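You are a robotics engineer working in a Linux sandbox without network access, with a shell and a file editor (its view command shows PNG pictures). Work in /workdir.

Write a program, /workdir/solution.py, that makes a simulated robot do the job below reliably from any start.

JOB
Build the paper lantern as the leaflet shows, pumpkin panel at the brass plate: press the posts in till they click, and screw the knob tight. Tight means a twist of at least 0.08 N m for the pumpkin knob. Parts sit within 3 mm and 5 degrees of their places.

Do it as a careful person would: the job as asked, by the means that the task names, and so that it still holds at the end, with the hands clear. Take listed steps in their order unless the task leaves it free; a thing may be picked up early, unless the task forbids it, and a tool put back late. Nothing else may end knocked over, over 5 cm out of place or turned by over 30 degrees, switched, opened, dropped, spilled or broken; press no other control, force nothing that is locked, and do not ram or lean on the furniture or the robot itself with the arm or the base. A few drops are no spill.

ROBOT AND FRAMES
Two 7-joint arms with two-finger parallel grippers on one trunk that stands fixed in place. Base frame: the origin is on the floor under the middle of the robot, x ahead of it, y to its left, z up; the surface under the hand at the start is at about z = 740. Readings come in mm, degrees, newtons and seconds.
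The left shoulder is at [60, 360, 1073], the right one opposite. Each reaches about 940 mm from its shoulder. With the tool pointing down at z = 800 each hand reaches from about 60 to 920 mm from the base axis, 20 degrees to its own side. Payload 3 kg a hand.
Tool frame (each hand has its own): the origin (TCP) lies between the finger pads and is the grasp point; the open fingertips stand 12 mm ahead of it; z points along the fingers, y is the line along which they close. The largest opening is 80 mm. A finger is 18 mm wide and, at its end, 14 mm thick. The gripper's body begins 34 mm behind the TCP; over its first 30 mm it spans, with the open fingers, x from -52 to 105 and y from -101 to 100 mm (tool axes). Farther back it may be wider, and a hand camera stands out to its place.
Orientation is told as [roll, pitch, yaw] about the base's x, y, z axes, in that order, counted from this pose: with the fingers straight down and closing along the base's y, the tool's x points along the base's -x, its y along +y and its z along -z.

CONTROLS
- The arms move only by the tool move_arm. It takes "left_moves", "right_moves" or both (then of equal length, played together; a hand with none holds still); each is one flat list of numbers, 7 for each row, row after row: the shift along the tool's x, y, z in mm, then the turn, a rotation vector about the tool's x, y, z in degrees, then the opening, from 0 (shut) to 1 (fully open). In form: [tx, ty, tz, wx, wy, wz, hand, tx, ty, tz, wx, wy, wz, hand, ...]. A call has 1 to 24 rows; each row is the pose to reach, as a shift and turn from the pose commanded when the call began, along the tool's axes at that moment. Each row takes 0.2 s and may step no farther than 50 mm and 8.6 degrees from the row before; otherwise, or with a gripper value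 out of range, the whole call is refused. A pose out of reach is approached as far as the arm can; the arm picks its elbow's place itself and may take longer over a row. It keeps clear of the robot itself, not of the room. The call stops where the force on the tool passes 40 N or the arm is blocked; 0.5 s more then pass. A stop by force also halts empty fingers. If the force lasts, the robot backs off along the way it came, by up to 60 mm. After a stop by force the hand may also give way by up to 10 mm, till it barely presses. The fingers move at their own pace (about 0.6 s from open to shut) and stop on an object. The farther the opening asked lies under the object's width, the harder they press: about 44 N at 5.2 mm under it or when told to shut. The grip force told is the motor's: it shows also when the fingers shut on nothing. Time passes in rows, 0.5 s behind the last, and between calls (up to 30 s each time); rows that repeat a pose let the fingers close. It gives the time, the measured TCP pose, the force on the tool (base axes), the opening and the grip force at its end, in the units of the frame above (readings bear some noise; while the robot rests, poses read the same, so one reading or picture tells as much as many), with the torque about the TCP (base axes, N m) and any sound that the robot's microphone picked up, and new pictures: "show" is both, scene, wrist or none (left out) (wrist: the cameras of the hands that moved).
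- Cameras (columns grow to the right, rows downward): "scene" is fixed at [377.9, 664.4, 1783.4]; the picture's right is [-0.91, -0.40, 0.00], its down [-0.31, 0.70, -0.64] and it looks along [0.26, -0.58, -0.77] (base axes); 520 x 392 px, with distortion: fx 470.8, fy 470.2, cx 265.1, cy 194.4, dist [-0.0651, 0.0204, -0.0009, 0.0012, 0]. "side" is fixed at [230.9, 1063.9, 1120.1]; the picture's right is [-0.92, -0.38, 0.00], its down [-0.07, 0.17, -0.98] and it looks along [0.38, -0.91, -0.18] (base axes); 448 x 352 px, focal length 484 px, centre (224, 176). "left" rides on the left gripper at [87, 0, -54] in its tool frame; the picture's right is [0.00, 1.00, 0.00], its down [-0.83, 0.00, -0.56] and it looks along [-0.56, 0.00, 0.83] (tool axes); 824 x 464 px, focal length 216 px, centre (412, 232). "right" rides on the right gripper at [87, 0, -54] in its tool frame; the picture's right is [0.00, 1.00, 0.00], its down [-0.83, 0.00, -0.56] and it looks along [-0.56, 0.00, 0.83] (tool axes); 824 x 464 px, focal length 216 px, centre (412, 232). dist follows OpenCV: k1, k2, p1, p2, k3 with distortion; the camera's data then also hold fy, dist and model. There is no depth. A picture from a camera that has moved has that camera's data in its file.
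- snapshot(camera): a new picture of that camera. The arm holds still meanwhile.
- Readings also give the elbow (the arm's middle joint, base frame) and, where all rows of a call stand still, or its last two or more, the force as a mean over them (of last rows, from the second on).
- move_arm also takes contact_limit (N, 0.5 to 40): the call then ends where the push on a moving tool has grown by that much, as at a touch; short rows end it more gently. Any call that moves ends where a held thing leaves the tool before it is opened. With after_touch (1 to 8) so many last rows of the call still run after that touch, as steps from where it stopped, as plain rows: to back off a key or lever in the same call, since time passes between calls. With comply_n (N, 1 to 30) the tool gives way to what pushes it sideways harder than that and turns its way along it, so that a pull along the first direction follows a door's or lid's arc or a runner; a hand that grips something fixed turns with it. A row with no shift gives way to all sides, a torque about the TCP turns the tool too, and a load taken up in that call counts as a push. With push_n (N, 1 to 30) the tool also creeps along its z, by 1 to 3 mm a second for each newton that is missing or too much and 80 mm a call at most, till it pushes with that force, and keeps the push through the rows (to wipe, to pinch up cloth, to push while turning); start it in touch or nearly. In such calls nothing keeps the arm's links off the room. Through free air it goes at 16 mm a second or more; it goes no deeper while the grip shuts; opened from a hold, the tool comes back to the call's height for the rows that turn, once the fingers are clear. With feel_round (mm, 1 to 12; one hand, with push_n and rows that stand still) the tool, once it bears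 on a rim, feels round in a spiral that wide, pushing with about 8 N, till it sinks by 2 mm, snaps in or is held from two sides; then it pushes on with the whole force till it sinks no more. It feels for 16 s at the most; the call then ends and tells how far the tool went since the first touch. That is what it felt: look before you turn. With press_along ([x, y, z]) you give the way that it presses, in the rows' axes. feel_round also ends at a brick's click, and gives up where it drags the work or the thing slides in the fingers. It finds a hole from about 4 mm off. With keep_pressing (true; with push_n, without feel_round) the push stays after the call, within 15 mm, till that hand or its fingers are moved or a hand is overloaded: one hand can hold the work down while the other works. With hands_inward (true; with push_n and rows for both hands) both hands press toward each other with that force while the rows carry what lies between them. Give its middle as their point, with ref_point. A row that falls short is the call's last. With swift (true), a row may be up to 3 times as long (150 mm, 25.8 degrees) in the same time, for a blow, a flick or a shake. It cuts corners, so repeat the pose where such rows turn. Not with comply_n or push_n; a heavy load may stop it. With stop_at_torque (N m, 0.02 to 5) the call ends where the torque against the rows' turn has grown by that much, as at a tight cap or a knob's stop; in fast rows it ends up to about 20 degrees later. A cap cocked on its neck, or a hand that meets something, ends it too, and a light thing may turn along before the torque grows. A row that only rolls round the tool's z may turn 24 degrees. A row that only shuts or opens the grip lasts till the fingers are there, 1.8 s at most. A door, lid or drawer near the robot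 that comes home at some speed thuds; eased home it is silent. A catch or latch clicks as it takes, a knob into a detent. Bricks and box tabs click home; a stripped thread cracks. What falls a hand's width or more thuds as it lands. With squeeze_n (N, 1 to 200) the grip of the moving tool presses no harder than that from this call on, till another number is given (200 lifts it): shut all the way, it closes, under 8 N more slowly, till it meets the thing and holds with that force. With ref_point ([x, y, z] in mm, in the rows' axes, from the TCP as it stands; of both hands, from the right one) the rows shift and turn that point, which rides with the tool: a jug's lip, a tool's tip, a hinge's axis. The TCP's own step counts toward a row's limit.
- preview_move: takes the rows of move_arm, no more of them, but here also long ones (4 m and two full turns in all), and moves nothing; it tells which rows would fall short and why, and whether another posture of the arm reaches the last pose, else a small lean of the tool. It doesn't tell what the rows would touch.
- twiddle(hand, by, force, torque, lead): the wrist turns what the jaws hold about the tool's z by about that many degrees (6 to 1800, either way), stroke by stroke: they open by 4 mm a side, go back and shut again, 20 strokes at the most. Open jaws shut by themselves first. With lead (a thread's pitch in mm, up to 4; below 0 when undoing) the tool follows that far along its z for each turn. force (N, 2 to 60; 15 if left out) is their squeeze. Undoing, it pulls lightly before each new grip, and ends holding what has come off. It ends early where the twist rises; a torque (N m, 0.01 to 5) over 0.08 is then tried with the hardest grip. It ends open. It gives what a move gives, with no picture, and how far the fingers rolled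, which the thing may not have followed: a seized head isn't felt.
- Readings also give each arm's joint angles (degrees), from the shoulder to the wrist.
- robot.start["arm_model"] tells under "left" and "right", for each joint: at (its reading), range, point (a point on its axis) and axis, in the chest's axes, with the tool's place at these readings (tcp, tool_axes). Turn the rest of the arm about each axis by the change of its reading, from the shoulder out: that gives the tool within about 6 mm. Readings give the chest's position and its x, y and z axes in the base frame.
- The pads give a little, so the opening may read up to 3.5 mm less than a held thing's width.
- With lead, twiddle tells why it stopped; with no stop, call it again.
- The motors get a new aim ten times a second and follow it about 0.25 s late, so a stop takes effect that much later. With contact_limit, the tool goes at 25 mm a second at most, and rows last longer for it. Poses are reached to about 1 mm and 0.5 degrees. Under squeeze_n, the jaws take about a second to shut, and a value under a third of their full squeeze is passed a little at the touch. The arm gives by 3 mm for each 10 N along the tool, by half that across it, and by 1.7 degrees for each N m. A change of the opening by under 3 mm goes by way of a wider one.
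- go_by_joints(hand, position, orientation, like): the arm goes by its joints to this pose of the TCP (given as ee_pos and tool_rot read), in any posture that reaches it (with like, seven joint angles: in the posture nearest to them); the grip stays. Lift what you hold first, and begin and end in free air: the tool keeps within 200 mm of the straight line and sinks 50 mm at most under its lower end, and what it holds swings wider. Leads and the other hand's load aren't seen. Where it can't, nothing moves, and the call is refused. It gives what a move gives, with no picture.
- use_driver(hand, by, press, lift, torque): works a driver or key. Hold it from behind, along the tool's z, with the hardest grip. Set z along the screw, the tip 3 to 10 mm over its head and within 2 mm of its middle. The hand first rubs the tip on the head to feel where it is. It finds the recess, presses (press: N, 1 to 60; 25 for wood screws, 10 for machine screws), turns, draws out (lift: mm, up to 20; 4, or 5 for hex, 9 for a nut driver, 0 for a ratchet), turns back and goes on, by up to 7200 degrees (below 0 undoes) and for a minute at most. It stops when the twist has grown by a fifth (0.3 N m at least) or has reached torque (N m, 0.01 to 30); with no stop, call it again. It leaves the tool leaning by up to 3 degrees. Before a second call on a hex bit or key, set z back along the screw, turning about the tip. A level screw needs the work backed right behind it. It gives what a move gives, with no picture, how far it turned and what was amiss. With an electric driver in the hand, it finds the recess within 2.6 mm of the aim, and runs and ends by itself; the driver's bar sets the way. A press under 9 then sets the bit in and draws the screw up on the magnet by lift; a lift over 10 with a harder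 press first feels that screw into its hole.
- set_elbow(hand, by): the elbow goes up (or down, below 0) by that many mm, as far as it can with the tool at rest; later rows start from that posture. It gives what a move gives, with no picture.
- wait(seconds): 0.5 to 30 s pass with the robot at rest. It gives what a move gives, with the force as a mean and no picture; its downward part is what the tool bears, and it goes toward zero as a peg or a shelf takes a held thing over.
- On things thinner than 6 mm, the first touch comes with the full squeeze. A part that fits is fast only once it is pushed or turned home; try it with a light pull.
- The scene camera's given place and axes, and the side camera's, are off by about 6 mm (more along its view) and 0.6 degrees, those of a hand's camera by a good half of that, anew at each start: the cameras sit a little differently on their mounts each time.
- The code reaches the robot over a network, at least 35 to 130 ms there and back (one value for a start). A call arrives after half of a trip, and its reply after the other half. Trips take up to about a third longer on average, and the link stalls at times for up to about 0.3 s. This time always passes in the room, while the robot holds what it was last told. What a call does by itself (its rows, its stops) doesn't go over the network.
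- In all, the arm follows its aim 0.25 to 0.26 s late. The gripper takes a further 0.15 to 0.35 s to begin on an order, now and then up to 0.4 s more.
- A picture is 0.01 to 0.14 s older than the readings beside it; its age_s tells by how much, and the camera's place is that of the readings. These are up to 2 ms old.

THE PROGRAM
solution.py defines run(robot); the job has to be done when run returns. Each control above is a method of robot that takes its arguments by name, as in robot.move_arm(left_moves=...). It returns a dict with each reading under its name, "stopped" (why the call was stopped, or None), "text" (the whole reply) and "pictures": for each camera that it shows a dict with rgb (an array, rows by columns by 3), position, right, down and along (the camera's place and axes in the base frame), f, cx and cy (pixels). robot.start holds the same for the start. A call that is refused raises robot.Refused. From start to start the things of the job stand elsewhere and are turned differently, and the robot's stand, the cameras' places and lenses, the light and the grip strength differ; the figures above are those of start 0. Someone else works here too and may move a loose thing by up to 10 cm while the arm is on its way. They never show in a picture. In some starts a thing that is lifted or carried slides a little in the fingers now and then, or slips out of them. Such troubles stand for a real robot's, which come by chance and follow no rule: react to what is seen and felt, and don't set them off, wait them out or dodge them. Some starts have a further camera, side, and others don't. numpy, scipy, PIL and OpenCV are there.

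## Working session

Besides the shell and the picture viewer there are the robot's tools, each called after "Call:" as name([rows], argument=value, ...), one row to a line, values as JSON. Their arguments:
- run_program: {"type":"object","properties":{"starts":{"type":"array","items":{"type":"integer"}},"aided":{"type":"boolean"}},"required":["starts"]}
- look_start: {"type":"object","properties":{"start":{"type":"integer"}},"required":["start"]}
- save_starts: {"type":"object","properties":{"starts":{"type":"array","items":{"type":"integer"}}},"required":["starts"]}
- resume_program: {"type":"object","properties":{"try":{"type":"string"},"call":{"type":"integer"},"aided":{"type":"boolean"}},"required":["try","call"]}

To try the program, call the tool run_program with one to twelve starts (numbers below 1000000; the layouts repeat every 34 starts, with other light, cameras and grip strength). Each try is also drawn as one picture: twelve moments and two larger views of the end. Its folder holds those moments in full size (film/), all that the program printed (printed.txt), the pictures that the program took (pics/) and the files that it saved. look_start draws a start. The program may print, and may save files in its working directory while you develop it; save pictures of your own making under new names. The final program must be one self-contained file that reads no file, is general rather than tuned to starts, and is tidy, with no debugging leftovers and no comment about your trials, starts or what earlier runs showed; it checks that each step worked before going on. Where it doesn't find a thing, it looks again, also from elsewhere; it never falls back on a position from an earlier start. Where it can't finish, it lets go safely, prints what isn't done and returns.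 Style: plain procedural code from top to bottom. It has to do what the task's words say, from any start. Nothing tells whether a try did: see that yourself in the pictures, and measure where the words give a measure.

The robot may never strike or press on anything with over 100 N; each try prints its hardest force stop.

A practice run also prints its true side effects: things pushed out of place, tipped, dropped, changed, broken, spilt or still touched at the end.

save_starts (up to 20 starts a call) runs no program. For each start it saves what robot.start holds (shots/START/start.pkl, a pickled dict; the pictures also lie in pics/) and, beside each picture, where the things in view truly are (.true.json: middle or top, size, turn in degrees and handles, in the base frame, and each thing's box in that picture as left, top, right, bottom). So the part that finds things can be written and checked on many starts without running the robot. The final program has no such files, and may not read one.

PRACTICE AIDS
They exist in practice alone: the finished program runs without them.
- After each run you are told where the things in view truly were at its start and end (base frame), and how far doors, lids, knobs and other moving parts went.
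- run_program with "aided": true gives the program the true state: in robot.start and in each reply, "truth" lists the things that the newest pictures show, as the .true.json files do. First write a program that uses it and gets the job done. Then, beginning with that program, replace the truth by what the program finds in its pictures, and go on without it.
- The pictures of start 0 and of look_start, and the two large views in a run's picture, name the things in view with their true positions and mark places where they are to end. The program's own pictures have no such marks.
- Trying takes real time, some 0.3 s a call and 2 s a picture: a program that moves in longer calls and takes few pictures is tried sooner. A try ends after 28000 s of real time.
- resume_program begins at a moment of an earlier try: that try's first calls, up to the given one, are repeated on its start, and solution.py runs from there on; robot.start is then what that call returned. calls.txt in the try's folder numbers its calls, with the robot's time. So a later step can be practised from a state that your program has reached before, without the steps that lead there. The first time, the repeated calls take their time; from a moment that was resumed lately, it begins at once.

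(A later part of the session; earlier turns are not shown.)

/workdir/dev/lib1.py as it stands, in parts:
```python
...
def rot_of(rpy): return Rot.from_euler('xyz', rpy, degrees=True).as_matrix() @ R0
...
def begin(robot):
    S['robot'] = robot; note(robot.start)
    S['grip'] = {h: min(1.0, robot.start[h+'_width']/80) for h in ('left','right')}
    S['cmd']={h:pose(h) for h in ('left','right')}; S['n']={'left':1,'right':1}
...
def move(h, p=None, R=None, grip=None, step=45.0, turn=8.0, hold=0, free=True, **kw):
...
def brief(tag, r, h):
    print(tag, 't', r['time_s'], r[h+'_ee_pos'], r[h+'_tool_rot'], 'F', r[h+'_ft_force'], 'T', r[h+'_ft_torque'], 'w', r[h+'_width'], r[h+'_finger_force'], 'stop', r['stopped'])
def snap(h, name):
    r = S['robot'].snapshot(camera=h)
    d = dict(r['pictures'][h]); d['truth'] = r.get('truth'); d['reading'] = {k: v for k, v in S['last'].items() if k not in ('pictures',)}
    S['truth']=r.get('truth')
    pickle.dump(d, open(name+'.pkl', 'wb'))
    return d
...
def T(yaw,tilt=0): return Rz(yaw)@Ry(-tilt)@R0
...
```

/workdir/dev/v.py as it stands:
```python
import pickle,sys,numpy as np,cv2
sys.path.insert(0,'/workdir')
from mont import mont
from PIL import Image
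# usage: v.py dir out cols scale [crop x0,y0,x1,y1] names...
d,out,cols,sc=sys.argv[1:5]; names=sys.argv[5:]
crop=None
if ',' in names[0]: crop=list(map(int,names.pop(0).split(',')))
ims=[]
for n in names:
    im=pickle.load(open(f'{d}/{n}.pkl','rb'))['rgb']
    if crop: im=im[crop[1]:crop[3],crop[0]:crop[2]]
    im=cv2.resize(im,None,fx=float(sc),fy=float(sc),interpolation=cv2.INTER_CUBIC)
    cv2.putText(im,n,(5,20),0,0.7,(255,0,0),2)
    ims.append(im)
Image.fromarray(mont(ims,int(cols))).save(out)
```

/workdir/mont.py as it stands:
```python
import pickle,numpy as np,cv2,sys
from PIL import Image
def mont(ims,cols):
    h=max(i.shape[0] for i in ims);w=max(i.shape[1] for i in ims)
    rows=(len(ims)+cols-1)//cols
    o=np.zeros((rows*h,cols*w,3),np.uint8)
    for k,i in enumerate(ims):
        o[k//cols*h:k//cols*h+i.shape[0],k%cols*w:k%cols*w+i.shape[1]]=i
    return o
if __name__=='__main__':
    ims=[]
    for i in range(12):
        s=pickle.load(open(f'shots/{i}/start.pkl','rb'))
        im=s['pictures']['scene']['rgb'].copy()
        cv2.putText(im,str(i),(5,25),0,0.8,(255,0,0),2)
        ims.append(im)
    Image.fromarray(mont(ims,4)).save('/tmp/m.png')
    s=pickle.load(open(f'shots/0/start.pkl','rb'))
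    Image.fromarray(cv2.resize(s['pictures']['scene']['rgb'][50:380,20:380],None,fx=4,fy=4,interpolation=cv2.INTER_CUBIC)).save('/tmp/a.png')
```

Call:
resume_program(try="runs/007_start0", call=127, aided=true)

```text
start 0: the program ran to its end; ended at 593 s after 225 calls; force stops 0; side effects: la knob is still touched; picture: runs/011_start0/film.png
truly, at the start (base frame, mm): battery tea light middle [578.0, 15.0, 759.0], turned 50.0 degrees; pumpkin lantern panel middle [845.0, 165.0, 800.0], turned -90.0 degrees; bat lantern panel middle [845.0, -305.0, 800.0], turned -90.0 degrees; leaf lantern panel middle [845.0, 295.0, 800.0], turned -90.0 degrees; acorn lantern panel middle [845.0, -175.0, 800.0], turned -90.0 degrees; lantern roof middle [734.0, -306.0, 771.0], turned 150.0 degrees; corner post middle [690.0, 335.0, 812.0], turned -90.0 degrees; corner post middle [690.0, 273.0, 812.0], turned -90.0 degrees; corner post middle [690.0, 211.0, 812.0], turned -90.0 degrees; corner post middle [690.0, 149.0, 812.0], turned -90.0 degrees; pumpkin knob middle [710.0, -111.0, 760.0], turned -132.0 degrees; lantern foot middle [790.0, -5.0, 757.0], turned -90.0 degrees; lantern project board middle [760.0, -5.0, 754.0], turned -90.0 degrees
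truly, at the end (base frame, mm): battery tea light middle [695.0, 12.0, 780.0], turned 51.0 degrees; pumpkin lantern panel middle [845.0, 165.0, 800.0], turned -90.0 degrees; bat lantern panel middle [845.0, -305.0, 800.0], turned -90.0 degrees; leaf lantern panel middle [845.0, 295.0, 800.0], turned -90.0 degrees; acorn lantern panel middle [845.0, -175.0, 800.0], turned -90.0 degrees; lantern roof middle [695.0, 12.0, 898.0], turned -178.0 degrees; corner post middle [647.0, 58.0, 816.0], turned -89.0 degrees; corner post middle [649.0, -36.0, 816.0], turned -89.0 degrees; corner post middle [740.0, 60.0, 816.0], turned -89.0 degrees; corner post middle [743.0, -34.0, 816.0], turned -89.0 degrees; pumpkin knob middle [695.0, 12.0, 929.0], turned -73.0 degrees; lantern foot middle [695.0, 12.0, 757.0], turned -89.0 degrees; lantern project board middle [760.0, -5.0, 754.0], turned -90.0 degrees; lantern leaflet middle [1050.0, 6.0, 873.0], turned -95.0 degrees
.3, 929.1] 72.4 27.6 [0.9, 0.4, -0.3] -0.08 [-0.04, -0.06, -0.04, -0.08] -0.055 L [-0.9, -0.7, 0.4] knob -121.0 roof -178.0 rel 57.0 None
9 [694.8, 13.4, 929.0] 75.7 27.6 [-0.7, -1.5, -0.3] -0.08 [-0.02, -0.04, -0.07, -0.03] -0.04 L [-0.1, -0.2, 0.9] knob -118.0 roof -178.0 rel 60.0 None
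10 [694.8, 13.5, 928.9] 78.5 27.6 [0.2, 0.6, -0.3] -0.05 [-0.04, -0.03, 0.03, -0.04] -0.02 L [0.7, 0.0, -0.5] knob -115.0 roof -178.0 rel 63.0 None
11 [694.6, 13.4, 929.0] 81.8 27.6 [0.0, 0.2, 0.1] 0.0 [-0.04, -0.04, -0.03, -0.07] -0.045 L [-0.1, 1.2, 0.0] knob -112.0 roof -177.0 rel 65.0 None
12 [694.5, 13.3, 928.9] 84.7 27.6 [0.9, -0.2, -1.0] -0.01 [-0.02, 0.01, 0.02, -0.01] 0.0 L [0.1, 0.2, -0.5] knob -109.0 roof -177.0 rel 68.0 None
13 [694.5, 13.2, 928.8] 87.8 27.6 [-0.5, -0.1, 0.6] -0.03 [-0.02, 0.0, -0.01, -0.02] -0.012 L [0.1, -0.3, 0.3] knob -106.0 roof -177.0 rel 71.0 None
14 [694.2, 13.6, 928.8] 90.9 27.6 [0.0, -0.8, 0.1] -0.01 [0.01, -0.01, -0.02, -0.01] -0.008 L [-0.8, 0.5, -0.3] knob -103.0 roof -178.0 rel 75.0 None
15 [694.0, 13.7, 928.9] 93.7 27.6 [-0.5, -0.3, 0.5] -0.01 [0.0, -0.03, -0.04, -0.02] -0.023 L [0.5, -0.6, 0.3] knob -100.0 roof -178.0 rel 78.0 None
16 [693.9, 13.6, 929.7] 96.8 27.6 [0.2, -0.2, 0.2] -0.04 [-0.05, -0.03, 0.03, 0.0] -0.012 L [-0.2, -0.2, 1.1] knob -97.0 roof -178.0 rel 81.0 None
17 [694.2, 13.6, 929.2] 99.8 27.6 [0.2, -0.1, 0.0] 0.03 [0.02, 0.0, -0.01, 0.01] 0.005 L [0.1, -0.5, -0.9] knob -94.0 roof -178.0 rel 84.0 None
18 [694.3, 13.5, 929.1] 102.5 27.6 [-0.5, -0.8, -0.4] -0.02 [0.01, 0.02, 0.02, 0.0] 0.012 L [-0.2, -0.1, -0.4] knob -91.0 roof -178.0 rel 87.0 None
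19 [694.1, 13.6, 929.3] 105.7 27.6 [0.9, 0.3, -0.3] 0.01 [-0.01, 0.01, 0.02, -0.04] -0.005 L [0.2, 0.1, -0.1] knob -88.0 roof -178.0 rel 90.0 None
20 [694.1, 13.3, 929.6] 108.8 27.6 [-0.3, -0.9, -0.7] -0.02 [-0.02, -0.05, -0.01, 0.01] -0.018 L [-0.7, 0.3, 0.4] knob -85.0 roof -177.0 rel 92.0 None
21 [693.9, 13.7, 929.0] 111.4 27.6 [0.0, -1.0, 0.0] -0.02 [-0.01, -0.04, -0.05, 0.02] -0.02 L [-0.6, -0.5, 0.0] knob -82.0 roof -178.0 rel 96.0 None
22 [694.5, 14.3, 928.9] 114.5 27.6 [-1.3, -1.0, -0.3] 0.01 [0.0, -0.03, 0.0, -0.01] -0.01 L [-0.2, -0.2, 0.5] knob -79.0 roof -178.0 rel 99.0 None
23 [694.9, 13.6, 929.9] 117.7 27.6 [0.2, -0.5, 0.3] 0.02 [0.0, -0.02, 0.0, -0.02] -0.01 L [0.2, 0.5, 0.9] knob -76.0 roof -178.0 rel 102.0 None
24 [694.0, 13.4, 929.2] 120.8 27.6 [0.2, -0.4, 0.2] 0.0 [0.01, -0.01, 0.02, 0.01] 0.008 L [-0.4, 0.2, 0.6] knob -73.0 roof -178.0 rel 105.0 None
```

```bash
cd /workdir; cut -c1-230 runs/011_start0/printed.txt | head -62
```

```text
      >> taken
[([694.0, 13.0, 929.0], 58.0, 0, [915.0, 943.0])] [([694.0, 13.0, 897.0], 179.0, 0, [872.0, 923.0])]
grip t 323.7 [694.2, 13.3, 930.1] [0.1, 0.1, 109.5] F [0.2, 0.3, -0.2] T [0.02, 0.01, -0.03] w 27.6 44.0 stop None
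l t 325.9 [639.5, 329.5, 1000.0] [0.0, 0.1, 60.3] F [0.8, -0.5, -0.8] T [-0.01, -0.01, 0.01] w 79.7 0.1 stop None
l t 328.2 [694.0, 199.8, 900.9] [-0.4, 64.9, 89.6] F [-0.3, -0.5, 0.3] T [0.02, -0.01, 0.01] w 79.7 0.1 stop None
   OFF [1.  2.4 0. ]
l t 329.4 [695.0, 102.4, 830.0] [-0.1, 65.0, 89.8] F [-0.4, -0.1, 1.0] T [-0.01, 0.0, 0.04] w 79.7 0.1 stop None
l t 331.1 [693.7, 86.2, 819.4] [-0.2, 65.0, 89.8] F [-0.1, 0.6, 0.4] T [-0.02, -0.04, -0.01] w 79.7 0.0 stop None
l t 332.3 [693.6, 85.6, 819.6] [-0.2, 65.0, 89.8] F [0.6, -0.2, -0.6] T [-0.03, -0.02, 0.01] w 79.7 0.0 stop stopped in row 3 (left hand): the force on the tool changed by as much as was asked; the commanded pose now lies on the r
0 [694.6, 13.8, 929.6] -30.3 27.6 [-0.3, -0.7, -0.6] -0.02 [-0.02, 0.0, -0.01, -0.05] -0.02 L [0.7, -0.5, -0.3] knob -81.0 roof 179.0 rel 100.0 None
grip t 348.5 [693.8, 14.2, 928.7] [0.2, 0.2, 109.9] F [0.9, 0.4, 0.5] T [-0.01, 0.01, 0.02] w 27.7 44.1 stop None
0 [694.0, 14.2, 928.6] 105.7 27.7 [1.4, 0.2, 0.7] 0.01 [-0.02, 0.0, 0.0, 0.03] 0.002 L [-0.3, 0.7, 0.1] knob -85.0 roof 180.0 rel 95.0 None
1 [694.2, 14.1, 929.5] 101.9 27.7 [0.5, 0.4, -1.1] 0.0 [0.0, 0.0, -0.01, 0.0] -0.002 L [-0.6, -0.2, 0.3] knob -89.0 roof 179.0 rel 92.0 None
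2 [694.4, 13.8, 929.1] 97.8 27.7 [-0.7, 0.3, 0.0] 0.0 [0.03, -0.01, -0.02, 0.02] 0.005 L [0.5, 0.2, -0.7] knob -94.0 roof 180.0 rel 86.0 None
3 [694.4, 14.0, 929.5] 93.9 27.7 [-0.4, -0.5, -0.9] -0.01 [0.0, 0.02, -0.01, 0.03] 0.01 L [-0.6, -0.5, -0.6] knob -98.0 roof 179.0 rel 83.0 None
4 [694.4, 13.3, 929.3] 89.7 27.7 [0.2, 0.8, 0.3] 0.01 [-0.01, 0.0, 0.0, 0.0] -0.002 L [-0.9, 0.4, 0.2] knob -102.0 roof 180.0 rel 78.0 None
5 [694.2, 13.1, 929.2] 85.8 27.7 [1.3, 0.5, 0.0] 0.0 [0.0, -0.01, -0.01, 0.04] 0.005 L [0.4, 0.0, 0.6] knob -106.0 roof 179.0 rel 75.0 None
6 [694.2, 13.3, 929.0] 81.6 27.7 [0.3, -0.4, 0.3] -0.01 [0.02, 0.03, 0.02, 0.02] 0.023 L [-0.3, 0.3, 0.2] knob -110.0 roof 179.0 rel 71.0 None
7 [694.3, 13.2, 929.1] 77.9 27.7 [0.1, 0.5, 0.2] 0.02 [0.07, 0.07, 0.05, 0.02] 0.052 L [0.3, 0.6, 0.0] knob -114.0 roof 179.0 rel 67.0 None
8 [694.4, 13.5, 929.3] 74.0 27.7 [0.6, 1.5, 0.4] 0.06 [0.02, 0.04, 0.05, 0.05] 0.04 L [0.2, -0.5, -0.1] knob -118.0 roof 179.0 rel 63.0 None
9 [694.9, 13.6, 929.3] 69.8 27.7 [0.4, 1.4, 0.1] 0.06 [0.02, 0.07, 0.06, 0.06] 0.053 L [0.1, 0.1, 0.4] knob -122.0 roof 178.0 rel 60.0 None
10 [694.1, 13.6, 929.4] 65.8 27.7 [0.9, 0.2, 0.8] 0.04 [0.01, 0.04, 0.0, 0.04] 0.022 L [-0.7, -0.7, -0.5] knob -126.0 roof 177.0 rel 57.0 None
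11 [694.1, 13.5, 929.3] 62.0 27.3 [0.5, -0.4, 0.6] 0.1 [0.07, 0.07, 0.07, 0.09] 0.075 L [0.6, 0.8, 0.7] knob -130.0 roof 176.0 rel 54.0 None
12 [694.5, 13.5, 929.0] 58.0 27.3 [-0.4, -0.6, 0.6] 0.15 [0.08, 0.11, 0.05, 0.14] 0.095 L [0.0, 1.3, -0.7] knob -134.0 roof 176.0 rel 50.0 None
13 [694.4, 13.3, 929.4] 54.1 27.3 [-1.1, 0.8, 0.7] 0.1 [0.1, 0.15, 0.11, 0.12] 0.12 L [0.0, 0.7, 0.7] knob -138.0 roof 176.0 rel 46.0 None
14 [694.4, 13.3, 929.4] 50.1 27.3 [0.2, -0.8, 0.4] 0.13 [0.13, 0.17, 0.14, 0.12] 0.14 L [1.1, 0.6, -0.5] knob -142.0 roof 176.0 rel 42.0 None
15 [693.4, 13.3, 929.5] 46.5 27.3 [-2.3, -2.0, 0.0] 0.38 [0.36, 0.35, 0.35, 0.36] 0.355 L [2.8, 2.3, 0.4] knob -145.0 roof 173.0 rel 42.0 None
undo
0 [694.6, 13.6, 929.6] 48.9 27.7 [0.5, -1.9, -0.1] 0.03 [0.06, 0.06, 0.04, 0.02] 0.045 L [0.4, 2.0, 1.2] knob -143.0 roof 175.0 rel 42.0 None
1 [694.4, 13.9, 929.2] 51.6 27.7 [0.4, -0.6, -0.8] -0.04 [-0.01, -0.04, -0.01, -0.04] -0.025 L [-0.1, 1.3, 0.3] knob -141.0 roof 177.0 rel 42.0 None
2 [694.5, 13.7, 929.1] 54.6 27.7 [0.2, -0.5, 0.3] -0.05 [-0.08, -0.03, -0.05, -0.07] -0.058 L [-0.2, 0.4, 1.0] knob -138.0 roof 178.0 rel 44.0 None
3 [694.3, 13.2, 929.4] 57.3 27.6 [0.2, 0.0, -0.6] -0.12 [-0.07, -0.1, -0.09, -0.08] -0.085 L [0.1, 0.1, -0.6] knob -136.0 roof -180.0 rel 44.0 None
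4 [694.3, 13.3, 929.1] 60.4 27.6 [-0.2, -0.7, 0.6] -0.11 [-0.09, -0.1, -0.1, -0.06] -0.088 L [-0.9, 1.2, 0.0] knob -133.0 roof -180.0 rel 47.0 None
5 [694.2, 13.3, 928.9] 63.5 27.6 [-0.8, 0.1, -0.3] -0.09 [-0.07, -0.07, -0.07, -0.08] -0.073 L [0.9, 0.2, -0.9] knob -130.0 roof -180.0 rel 50.0 None
6 [694.1, 13.2, 929.1] 66.4 27.6 [-0.7, -0.2, 0.6] -0.12 [-0.06, -0.09, -0.1, -0.08] -0.082 L [0.5, 0.5, 0.2] knob -127.0 roof -179.0 rel 52.0 None
7 [694.1, 13.2, 928.8] 69.6 27.6 [-1.9, -0.3, 0.2] -0.06 [-0.05, -0.07, -0.04, -0.05] -0.053 L [-0.5, 0.1, -0.4] knob -124.0 roof -179.0 rel 55.0 None
8 [693.9, 13.3, 929.1] 72.4 27.6 [0.9, 0.4, -0.3] -0.08 [-0.04, -0.06, -0.04, -0.08] -0.055 L [-0.9, -0.7, 0.4] knob -121.0 roof -178.0 rel 57.0 None
9 [694.8, 13.4, 929.0] 75.7 27.6 [-0.7, -1.5, -0.3] -0.08 [-0.02, -0.04, -0.07, -0.03] -0.04 L [-0.1, -0.2, 0.9] knob -118.0 roof -178.0 rel 60.0 None
10 [694.8, 13.5, 928.9] 78.5 27.6 [0.2, 0.6, -0.3] -0.05 [-0.04, -0.03, 0.03, -0.04] -0.02 L [0.7, 0.0, -0.5] knob -115.0 roof -178.0 rel 63.0 None
11 [694.6, 13.4, 929.0] 81.8 27.6 [0.0, 0.2, 0.1] 0.0 [-0.04, -0.04, -0.03, -0.07] -0.045 L [-0.1, 1.2, 0.0] knob -112.0 roof -177.0 rel 65.0 None
12 [694.5, 13.3, 928.9] 84.7 27.6 [0.9, -0.2, -1.0] -0.01 [-0.02, 0.01, 0.02, -0.01] 0.0 L [0.1, 0.2, -0.5] knob -109.0 roof -177.0 rel 68.0 None
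13 [694.5, 13.2, 928.8] 87.8 27.6 [-0.5, -0.1, 0.6] -0.03 [-0.02, 0.0, -0.01, -0.02] -0.012 L [0.1, -0.3, 0.3] knob -106.0 roof -177.0 rel 71.0 None
14 [694.2, 13.6, 928.8] 90.9 27.6 [0.0, -0.8, 0.1] -0.01 [0.01, -0.01, -0.02, -0.01] -0.008 L [-0.8, 0.5, -0.3] knob -103.0 roof -178.0 rel 75.0 None
15 [694.0, 13.7, 928.9] 93.7 27.6 [-0.5, -0.3, 0.5] -0.01 [0.0, -0.03, -0.04, -0.02] -0.023 L [0.5, -0.6, 0.3] knob -100.0 roof -178.0 rel 78.0 None
16 [693.9, 13.6, 929.7] 96.8 27.6 [0.2, -0.2, 0.2] -0.04 [-0.05, -0.03, 0.03, 0.0] -0.012 L [-0.2, -0.2, 1.1] knob -97.0 roof -178.0 rel 81.0 None
17 [694.2, 13.6, 929.2] 99.8 27.6 [0.2, -0.1, 0.0] 0.03 [0.02, 0.0, -0.01, 0.01] 0.005 L [0.1, -0.5, -0.9] knob -94.0 roof -178.0 rel 84.0 None
18 [694.3, 13.5, 929.1] 102.5 27.6 [-0.5, -0.8, -0.4] -0.02 [0.01, 0.02, 0.02, 0.0] 0.012 L [-0.2, -0.1, -0.4] knob -91.0 roof -178.0 rel 87.0 None
19 [694.1, 13.6, 929.3] 105.7 27.6 [0.9, 0.3, -0.3] 0.01 [-0.01, 0.01, 0.02, -0.04] -0.005 L [0.2, 0.1, -0.1] knob -88.0 roof -178.0 rel 90.0 None
20 [694.1, 13.3, 929.6] 108.8 27.6 [-0.3, -0.9, -0.7] -0.02 [-0.02, -0.05, -0.01, 0.01] -0.018 L [-0.7, 0.3, 0.4] knob -85.0 roof -177.0 rel 92.0 None
21 [693.9, 13.7, 929.0] 111.4 27.6 [0.0, -1.0, 0.0] -0.02 [-0.01, -0.04, -0.05, 0.02] -0.02 L [-0.6, -0.5, 0.0] knob -82.0 roof -178.0 rel 96.0 None
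22 [694.5, 14.3, 928.9] 114.5 27.6 [-1.3, -1.0, -0.3] 0.01 [0.0, -0.03, 0.0, -0.01] -0.01 L [-0.2, -0.2, 0.5] knob -79.0 roof -178.0 rel 99.0 None
23 [694.9, 13.6, 929.9] 117.7 27.6 [0.2, -0.5, 0.3] 0.02 [0.0, -0.02, 0.0, -0.02] -0.01 L [0.2, 0.5, 0.9] knob -76.0 roof -178.0 rel 102.0 None
24 [694.0, 13.4, 929.2] 120.8 27.6 [0.2, -0.4, 0.2] 0.0 [0.01, -0.01, 0.02, 0.01] 0.008 L [-0.4, 0.2, 0.6] knob -73.0 roof -178.0 rel 105.0 None
```

View /workdir/runs/011_start0/film.png

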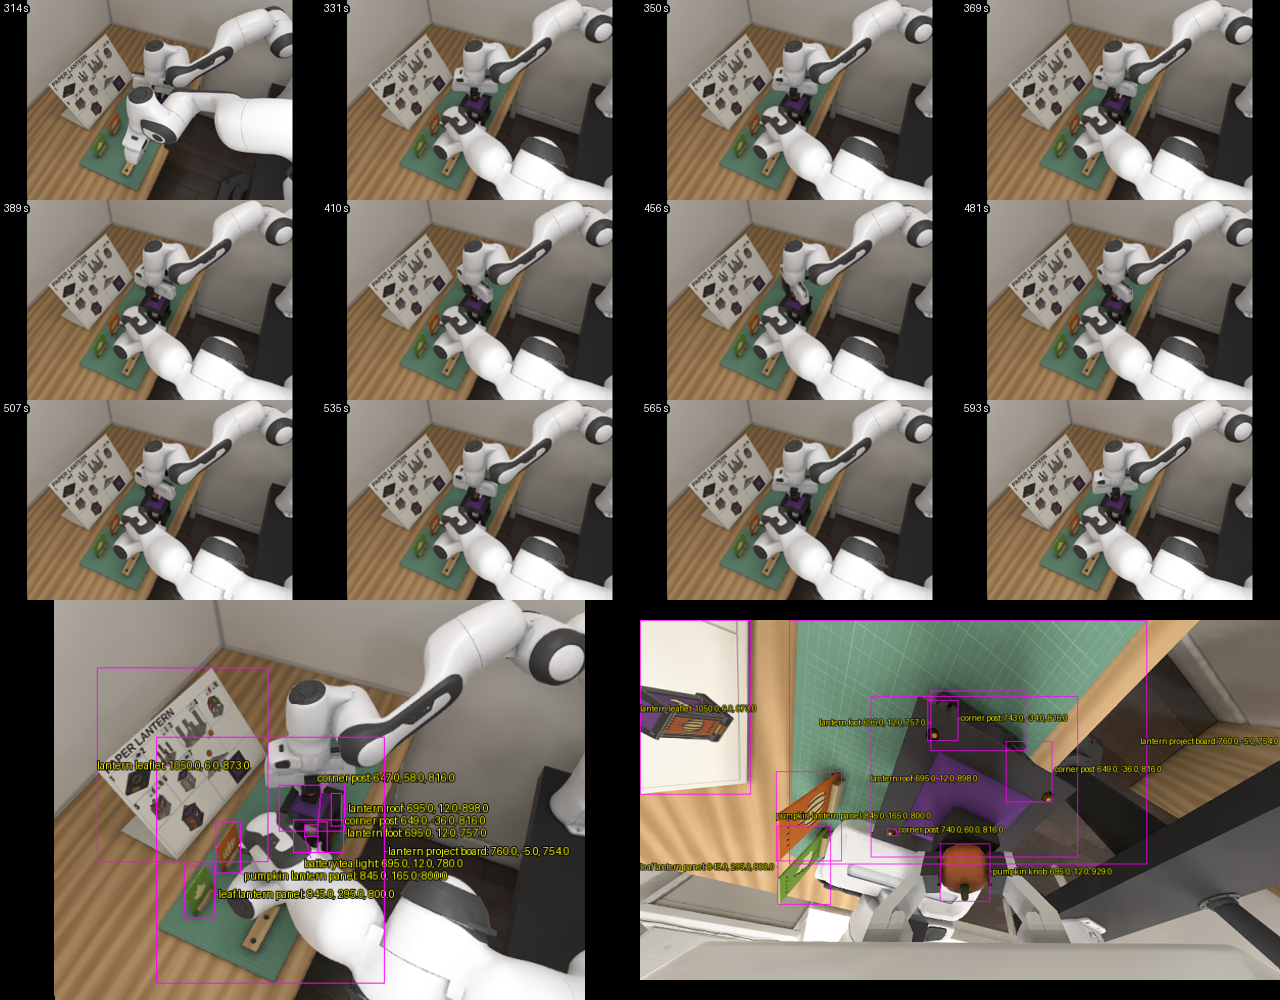

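```bash
cd /workdir; cat > dev/e9.py <<'EOF'
def run(robot):
    begin(robot)
    h='right'; l='left'
    r=move(l,[560,400,1050],T(-90,20),grip=1.0)
    r=move(l,[560,230,1040],T(-90,56)); brief('l',r,l)
    for k,yaw in enumerate((0,45,90,135,180,-90)):
        if yaw==-90: move(h,R=T(45))
        r=move(h,[560,40,920],T(yaw),grip=55/80); brief('r',r,h); snap(l,f'hand{k}')
    r=move(h,R=T(90),grip=0,hold=4);snap(l,'hand6')
    r=move(l,[560,230,920],T(-90,30)); brief('l',r,l);
    for k,yaw in enumerate((0,90,180)):
        r=move(h,[560,40,920],T(yaw),grip=55/80); brief('r',r,h); snap(l,f'under{k}')
EOF
cat dev/lib1.py dev/e9.py > solution.py
python3 - <<'EOF'
import pickle,numpy as np,sys
sys.path.insert(0,'dev')
from lib0 import rot_of
np.set_printoptions(precision=2,suppress=True)
for i in range(0,34,2):
    s=pickle.load(open(f'shots/{i}/start.pkl','rb'))
    o=[]
    for h in('left','right'):
        p=s['pictures'][h]; R=rot_of(s[h+'_tool_rot'])
        o+=[R.T@(np.array(p['position'])-s[h+'_ee_pos']),R.T@p['along']*100,p['f'],p['cx'],p['cy'],p.get('dist'),p['rgb'].shape]
    print(i,*o)
print(list(p),list(s))
EOF
```

```text
0 [ 86.1   0.2 -54.1] [-56.32  -0.02  82.63] 216.3 412.0 232.0 None (464, 824, 3) [ 87.2   1.1 -54. ] [-56.29  -0.03  82.65] 216.3 412.0 232.0 None (464, 824, 3)
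2 [ 87.    0.5 -54.2] [-56.2   -0.25  82.72] 216.3 412.0 232.0 None (464, 824, 3) [ 87.3  -0.8 -54.1] [-56.24  -0.21  82.68] 216.3 412.0 232.0 None (464, 824, 3)
4 [ 86.8  -0.5 -53.9] [-56.26   0.01  82.67] 216.3 412.0 232.0 None (464, 824, 3) [ 85.4   0.1 -54. ] [-56.26  -0.02  82.68] 216.3 412.0 232.0 None (464, 824, 3)
6 [ 86.3   0.5 -53.6] [-56.17   0.12  82.73] 216.3 412.0 232.0 None (464, 824, 3) [ 87.9   0.3 -54.2] [-56.19   0.11  82.72] 216.3 412.0 232.0 None (464, 824, 3)
8 [ 86.7  -0.6 -53.8] [-56.23  -0.17  82.69] 216.3 412.0 232.0 None (464, 824, 3) [ 85.8   -0.05 -54.1 ] [-56.22  -0.06  82.7 ] 216.3 412.0 232.0 None (464, 824, 3)
10 [ 86.4   0.3 -53.9] [-56.32   0.1   82.64] 216.3 412.0 232.0 None (464, 824, 3) [ 87.7  -0.1 -54. ] [-56.31   0.09  82.64] 216.3 412.0 232.0 None (464, 824, 3)
12 [ 86.4   0.6 -53.6] [-56.26  -0.13  82.67] 216.3 412.0 232.0 None (464, 824, 3) [ 87.2   0.  -53.6] [-56.24  -0.1   82.68] 216.3 412.0 232.0 None (464, 824, 3)
14 [ 86.1  -0.2 -53.9] [-56.31   0.09  82.64] 216.3 412.0 232.0 None (464, 824, 3) [ 86.8    1.35 -54.1 ] [-56.32   0.17  82.63] 216.3 412.0 232.0 None (464, 824, 3)
16 [ 86.6   -0.55 -53.9 ] [-56.27  -0.06  82.67] 216.3 412.0 232.0 None (464, 824, 3) [ 85.7   0.6 -54.1] [-56.25  -0.13  82.68] 216.3 412.0 232.0 None (464, 824, 3)
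18 [ 86.5   0.4 -53.5] [-56.29  -0.06  82.66] 216.3 412.0 232.0 None (464, 824, 3) [ 87.3   0.2 -54.1] [-56.29   0.    82.65] 216.3 412.0 232.0 None (464, 824, 3)
20 [ 86.3  -0.4 -53.9] [-56.22   0.07  82.69] 216.3 412.0 232.0 None (464, 824, 3) [ 86.1   1.1 -54. ] [-56.23   0.03  82.69] 216.3 412.0 232.0 None (464, 824, 3)
22 [ 85.9  -0.4 -53.7] [-56.3   -0.03  82.65] 216.3 412.0 232.0 None (464, 824, 3) [ 86.6   1.3 -54.2] [-56.28   0.    82.66] 216.3 412.0 232.0 None (464, 824, 3)
24 [ 86.1   0.3 -53.7] [-56.27   0.05  82.66] 216.3 412.0 232.0 None (464, 824, 3) [ 87.4   0.7 -53.8] [-56.25   0.06  82.67] 216.3 412.0 232.0 None (464, 824, 3)
26 [ 85.9   0.  -53.8] [-56.39   0.08  82.59] 216.3 412.0 232.0 None (464, 824, 3) [ 87.2   0.5 -54. ] [-56.37   0.08  82.6 ] 216.3 412.0 232.0 None (464, 824, 3)
28 [ 86.    0.5 -54.1] [-56.16  -0.14  82.74] 216.3 412.0 232.0 None (464, 824, 3) [ 87.4   -0.05 -53.8 ] [-56.26  -0.04  82.68] 216.3 412.0 232.0 None (464, 824, 3)
30 [ 87.2   0.5 -53.7] [-56.31  -0.02  82.64] 216.3 412.0 232.0 None (464, 824, 3) [ 86.9  -1.4 -54.2] [-56.29  -0.03  82.65] 216.3 412.0 232.0 None (464, 824, 3)
32 [ 86.3   0.  -54. ] [-56.25   0.    82.68] 216.3 412.0 232.0 None (464, 824, 3) [ 87.2   1.2 -54.2] [-56.21   0.    82.71] 216.3 412.0 232.0 None (464, 824, 3)
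['position', 'right', 'down', 'along', 'f', 'cx', 'cy', 'age_s', 'rgb'] ['stopped', 'text', 'time_s', 'left_ee_pos', 'left_tool_rot', 'left_ft_force', 'left_ft_torque', 'left_width', 'left_finger_force', 'left_joint angles', 'left_elbow', 'right_ee_pos', 'right_tool_rot', 'right_ft_force', 'right_ft_torque', 'right_width', 'right_finger_force', 'right_joint angles', 'right_elbow', 'chest position', 'chest axes', 'pictures', 'arm_model']
```

Call:
run_program(starts=[0], aided=true)

```text
start 0: the program ran to its end; ended at 37 s after 24 calls; force stops 0; side effects: none; picture: runs/012_start0/film.png
truly, at the start (base frame, mm): battery tea light middle [578.0, 15.0, 759.0], turned 50.0 degrees; pumpkin lantern panel middle [845.0, 165.0, 800.0], turned -90.0 degrees; bat lantern panel middle [845.0, -305.0, 800.0], turned -90.0 degrees; leaf lantern panel middle [845.0, 295.0, 800.0], turned -90.0 degrees; acorn lantern panel middle [845.0, -175.0, 800.0], turned -90.0 degrees; lantern roof middle [734.0, -306.0, 771.0], turned 150.0 degrees; corner post middle [690.0, 335.0, 812.0], turned -90.0 degrees; corner post middle [690.0, 273.0, 812.0], turned -90.0 degrees; corner post middle [690.0, 211.0, 812.0], turned -90.0 degrees; corner post middle [690.0, 149.0, 812.0], turned -90.0 degrees; pumpkin knob middle [710.0, -111.0, 760.0], turned -132.0 degrees; lantern foot middle [790.0, -5.0, 757.0], turned -90.0 degrees; lantern project board middle [760.0, -5.0, 754.0], turned -90.0 degrees
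truly, at the end (base frame, mm): battery tea light middle [578.0, 15.0, 759.0], turned 50.0 degrees; pumpkin lantern panel middle [845.0, 165.0, 800.0], turned -90.0 degrees; bat lantern panel middle [845.0, -305.0, 800.0], turned -90.0 degrees; leaf lantern panel middle [845.0, 295.0, 800.0], turned -90.0 degrees; acorn lantern panel middle [845.0, -175.0, 800.0], turned -90.0 degrees; lantern roof middle [734.0, -306.0, 771.0], turned 150.0 degrees; corner post middle [690.0, 335.0, 812.0], turned -90.0 degrees; corner post middle [690.0, 273.0, 812.0], turned -90.0 degrees; corner post middle [690.0, 211.0, 812.0], turned -90.0 degrees; corner post middle [690.0, 149.0, 812.0], turned -90.0 degrees; pumpkin knob middle [710.0, -111.0, 760.0], turned -132.0 degrees; lantern project board middle [760.0, -5.0, 754.0], turned -90.0 degrees; lantern foot middle [790.0, -5.0, 757.0], turned -90.0 degrees
l t 4.6 [560.7, 229.7, 1039.7] [0.1, -56.0, -90.1] F [-0.2, 0.4, -0.8] T [-0.04, -0.03, 0.04] w 80.2 0.0 stop None
r t 7.5 [560.4, 38.5, 919.9] [0.0, 0.0, -0.1] F [-0.1, 0.3, 0.3] T [-0.01, 0.0, -0.01] w 54.9 0.0 stop None
r t 10.0 [560.1, 40.9, 920.6] [-0.1, 0.0, 45.1] F [0.2, -0.2, 0.5] T [-0.01, 0.0, -0.01] w 54.9 0.0 stop None
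r t 11.8 [559.7, 41.1, 919.6] [0.0, -0.2, 90.3] F [0.6, 0.8, 0.3] T [-0.03, 0.02, -0.01] w 54.9 0.0 stop None
r t 13.7 [560.0, 41.0, 920.0] [-0.1, 0.0, 134.9] F [1.3, 0.1, 1.0] T [0.0, 0.0, -0.01] w 54.9 0.0 stop None
r t 15.5 [559.8, 39.8, 920.3] [0.2, 0.0, -179.8] F [-0.7, 0.2, 0.9] T [0.02, 0.0, -0.02] w 54.9 0.0 stop None
r t 23.6 [560.2, 40.4, 919.4] [-0.1, 0.1, -90.1] F [-0.2, 0.2, -0.3] T [-0.02, 0.01, 0.01] w 54.9 0.0 stop None
      >> right hand out of reach, approached as far as the arm can: row 5 (row 5: joint 7 at its end (1 is at the shoulder); short by 0.0 mm and 9.0 degrees)
l t 27.0 [559.4, 230.3, 920.5] [0.1, -30.1, -89.9] F [-0.6, -0.5, -0.8] T [0.01, 0.0, 0.01] w 80.2 0.2 stop None
r t 30.7 [561.3, 40.3, 920.2] [0.1, 0.0, 0.2] F [-0.3, 0.0, 0.3] T [0.01, 0.05, -0.03] w 55.3 0.1 stop None
r t 33.8 [559.6, 40.2, 919.5] [-0.1, 0.1, 89.8] F [0.3, 0.5, 0.9] T [0.02, 0.01, -0.02] w 55.3 0.1 stop None
r t 36.8 [559.9, 40.9, 920.2] [0.1, 0.0, -179.8] F [0.2, -0.3, -0.4] T [-0.02, 0.0, 0.01] w 55.3 0.0 stop None
```

```bash
cd /workdir; python3 dev/v.py runs/012_start0 /tmp/a.png 2 2.2 230,100,590,400 hand0 hand2 hand4 hand5; python3 dev/v.py runs/012_start0 /tmp/b.png 3 1.8 270,0,560,300 under0 under1 under2
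```

```text
(no output)
```

View /tmp/a.png

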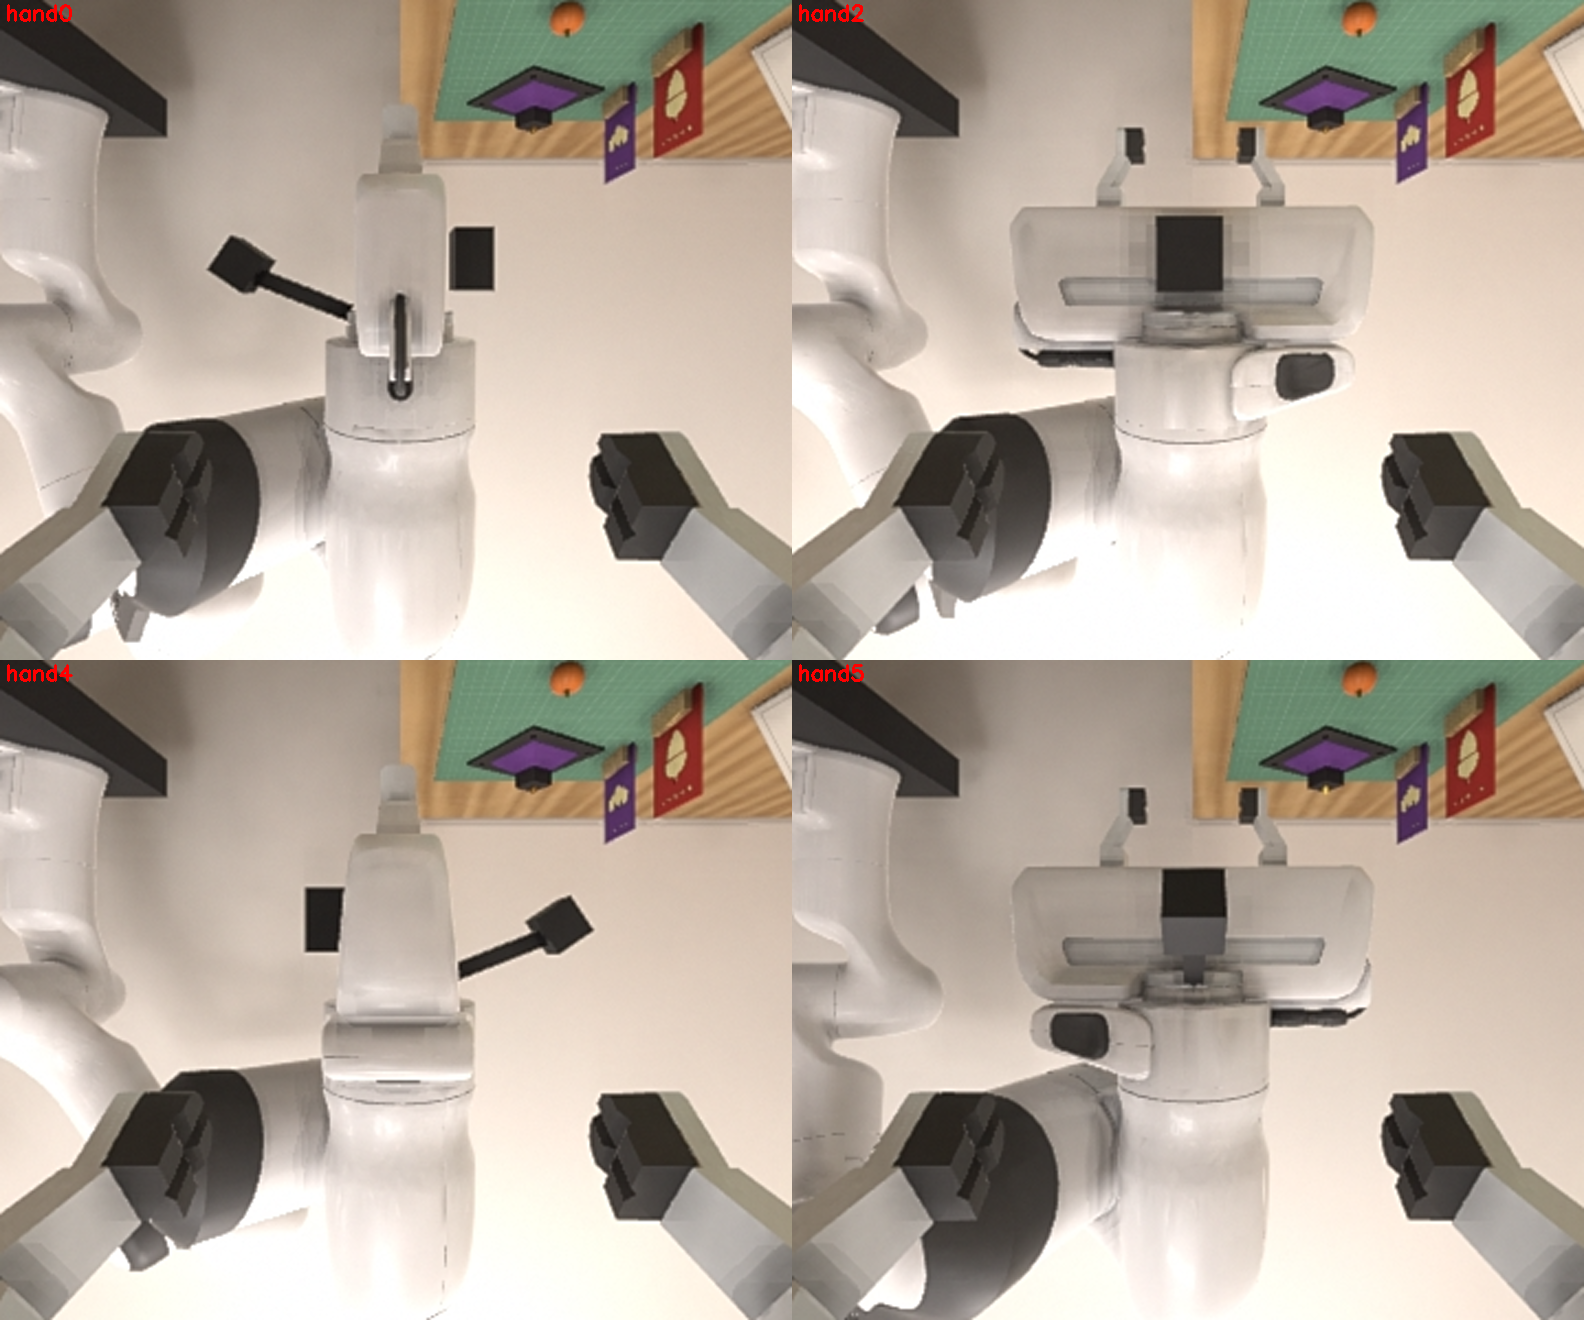

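```bash
cd /workdir; python3 - <<'EOF'
import pickle,numpy as np,cv2
from mont import mont
from PIL import Image
ims=[]
for i in range(34):
    s=pickle.load(open(f'shots/{i}/start.pkl','rb'))
    im=s['pictures']['right']['rgb'][0:400,150:824].copy()
    im=cv2.resize(im,None,fx=.55,fy=.55,interpolation=cv2.INTER_AREA); cv2.putText(im,str(i),(5,20),0,0.7,(255,0,0),2); ims.append(im)
Image.fromarray(mont(ims,5)).save('/tmp/a.png')
EOF
```

```text
(no output)
```

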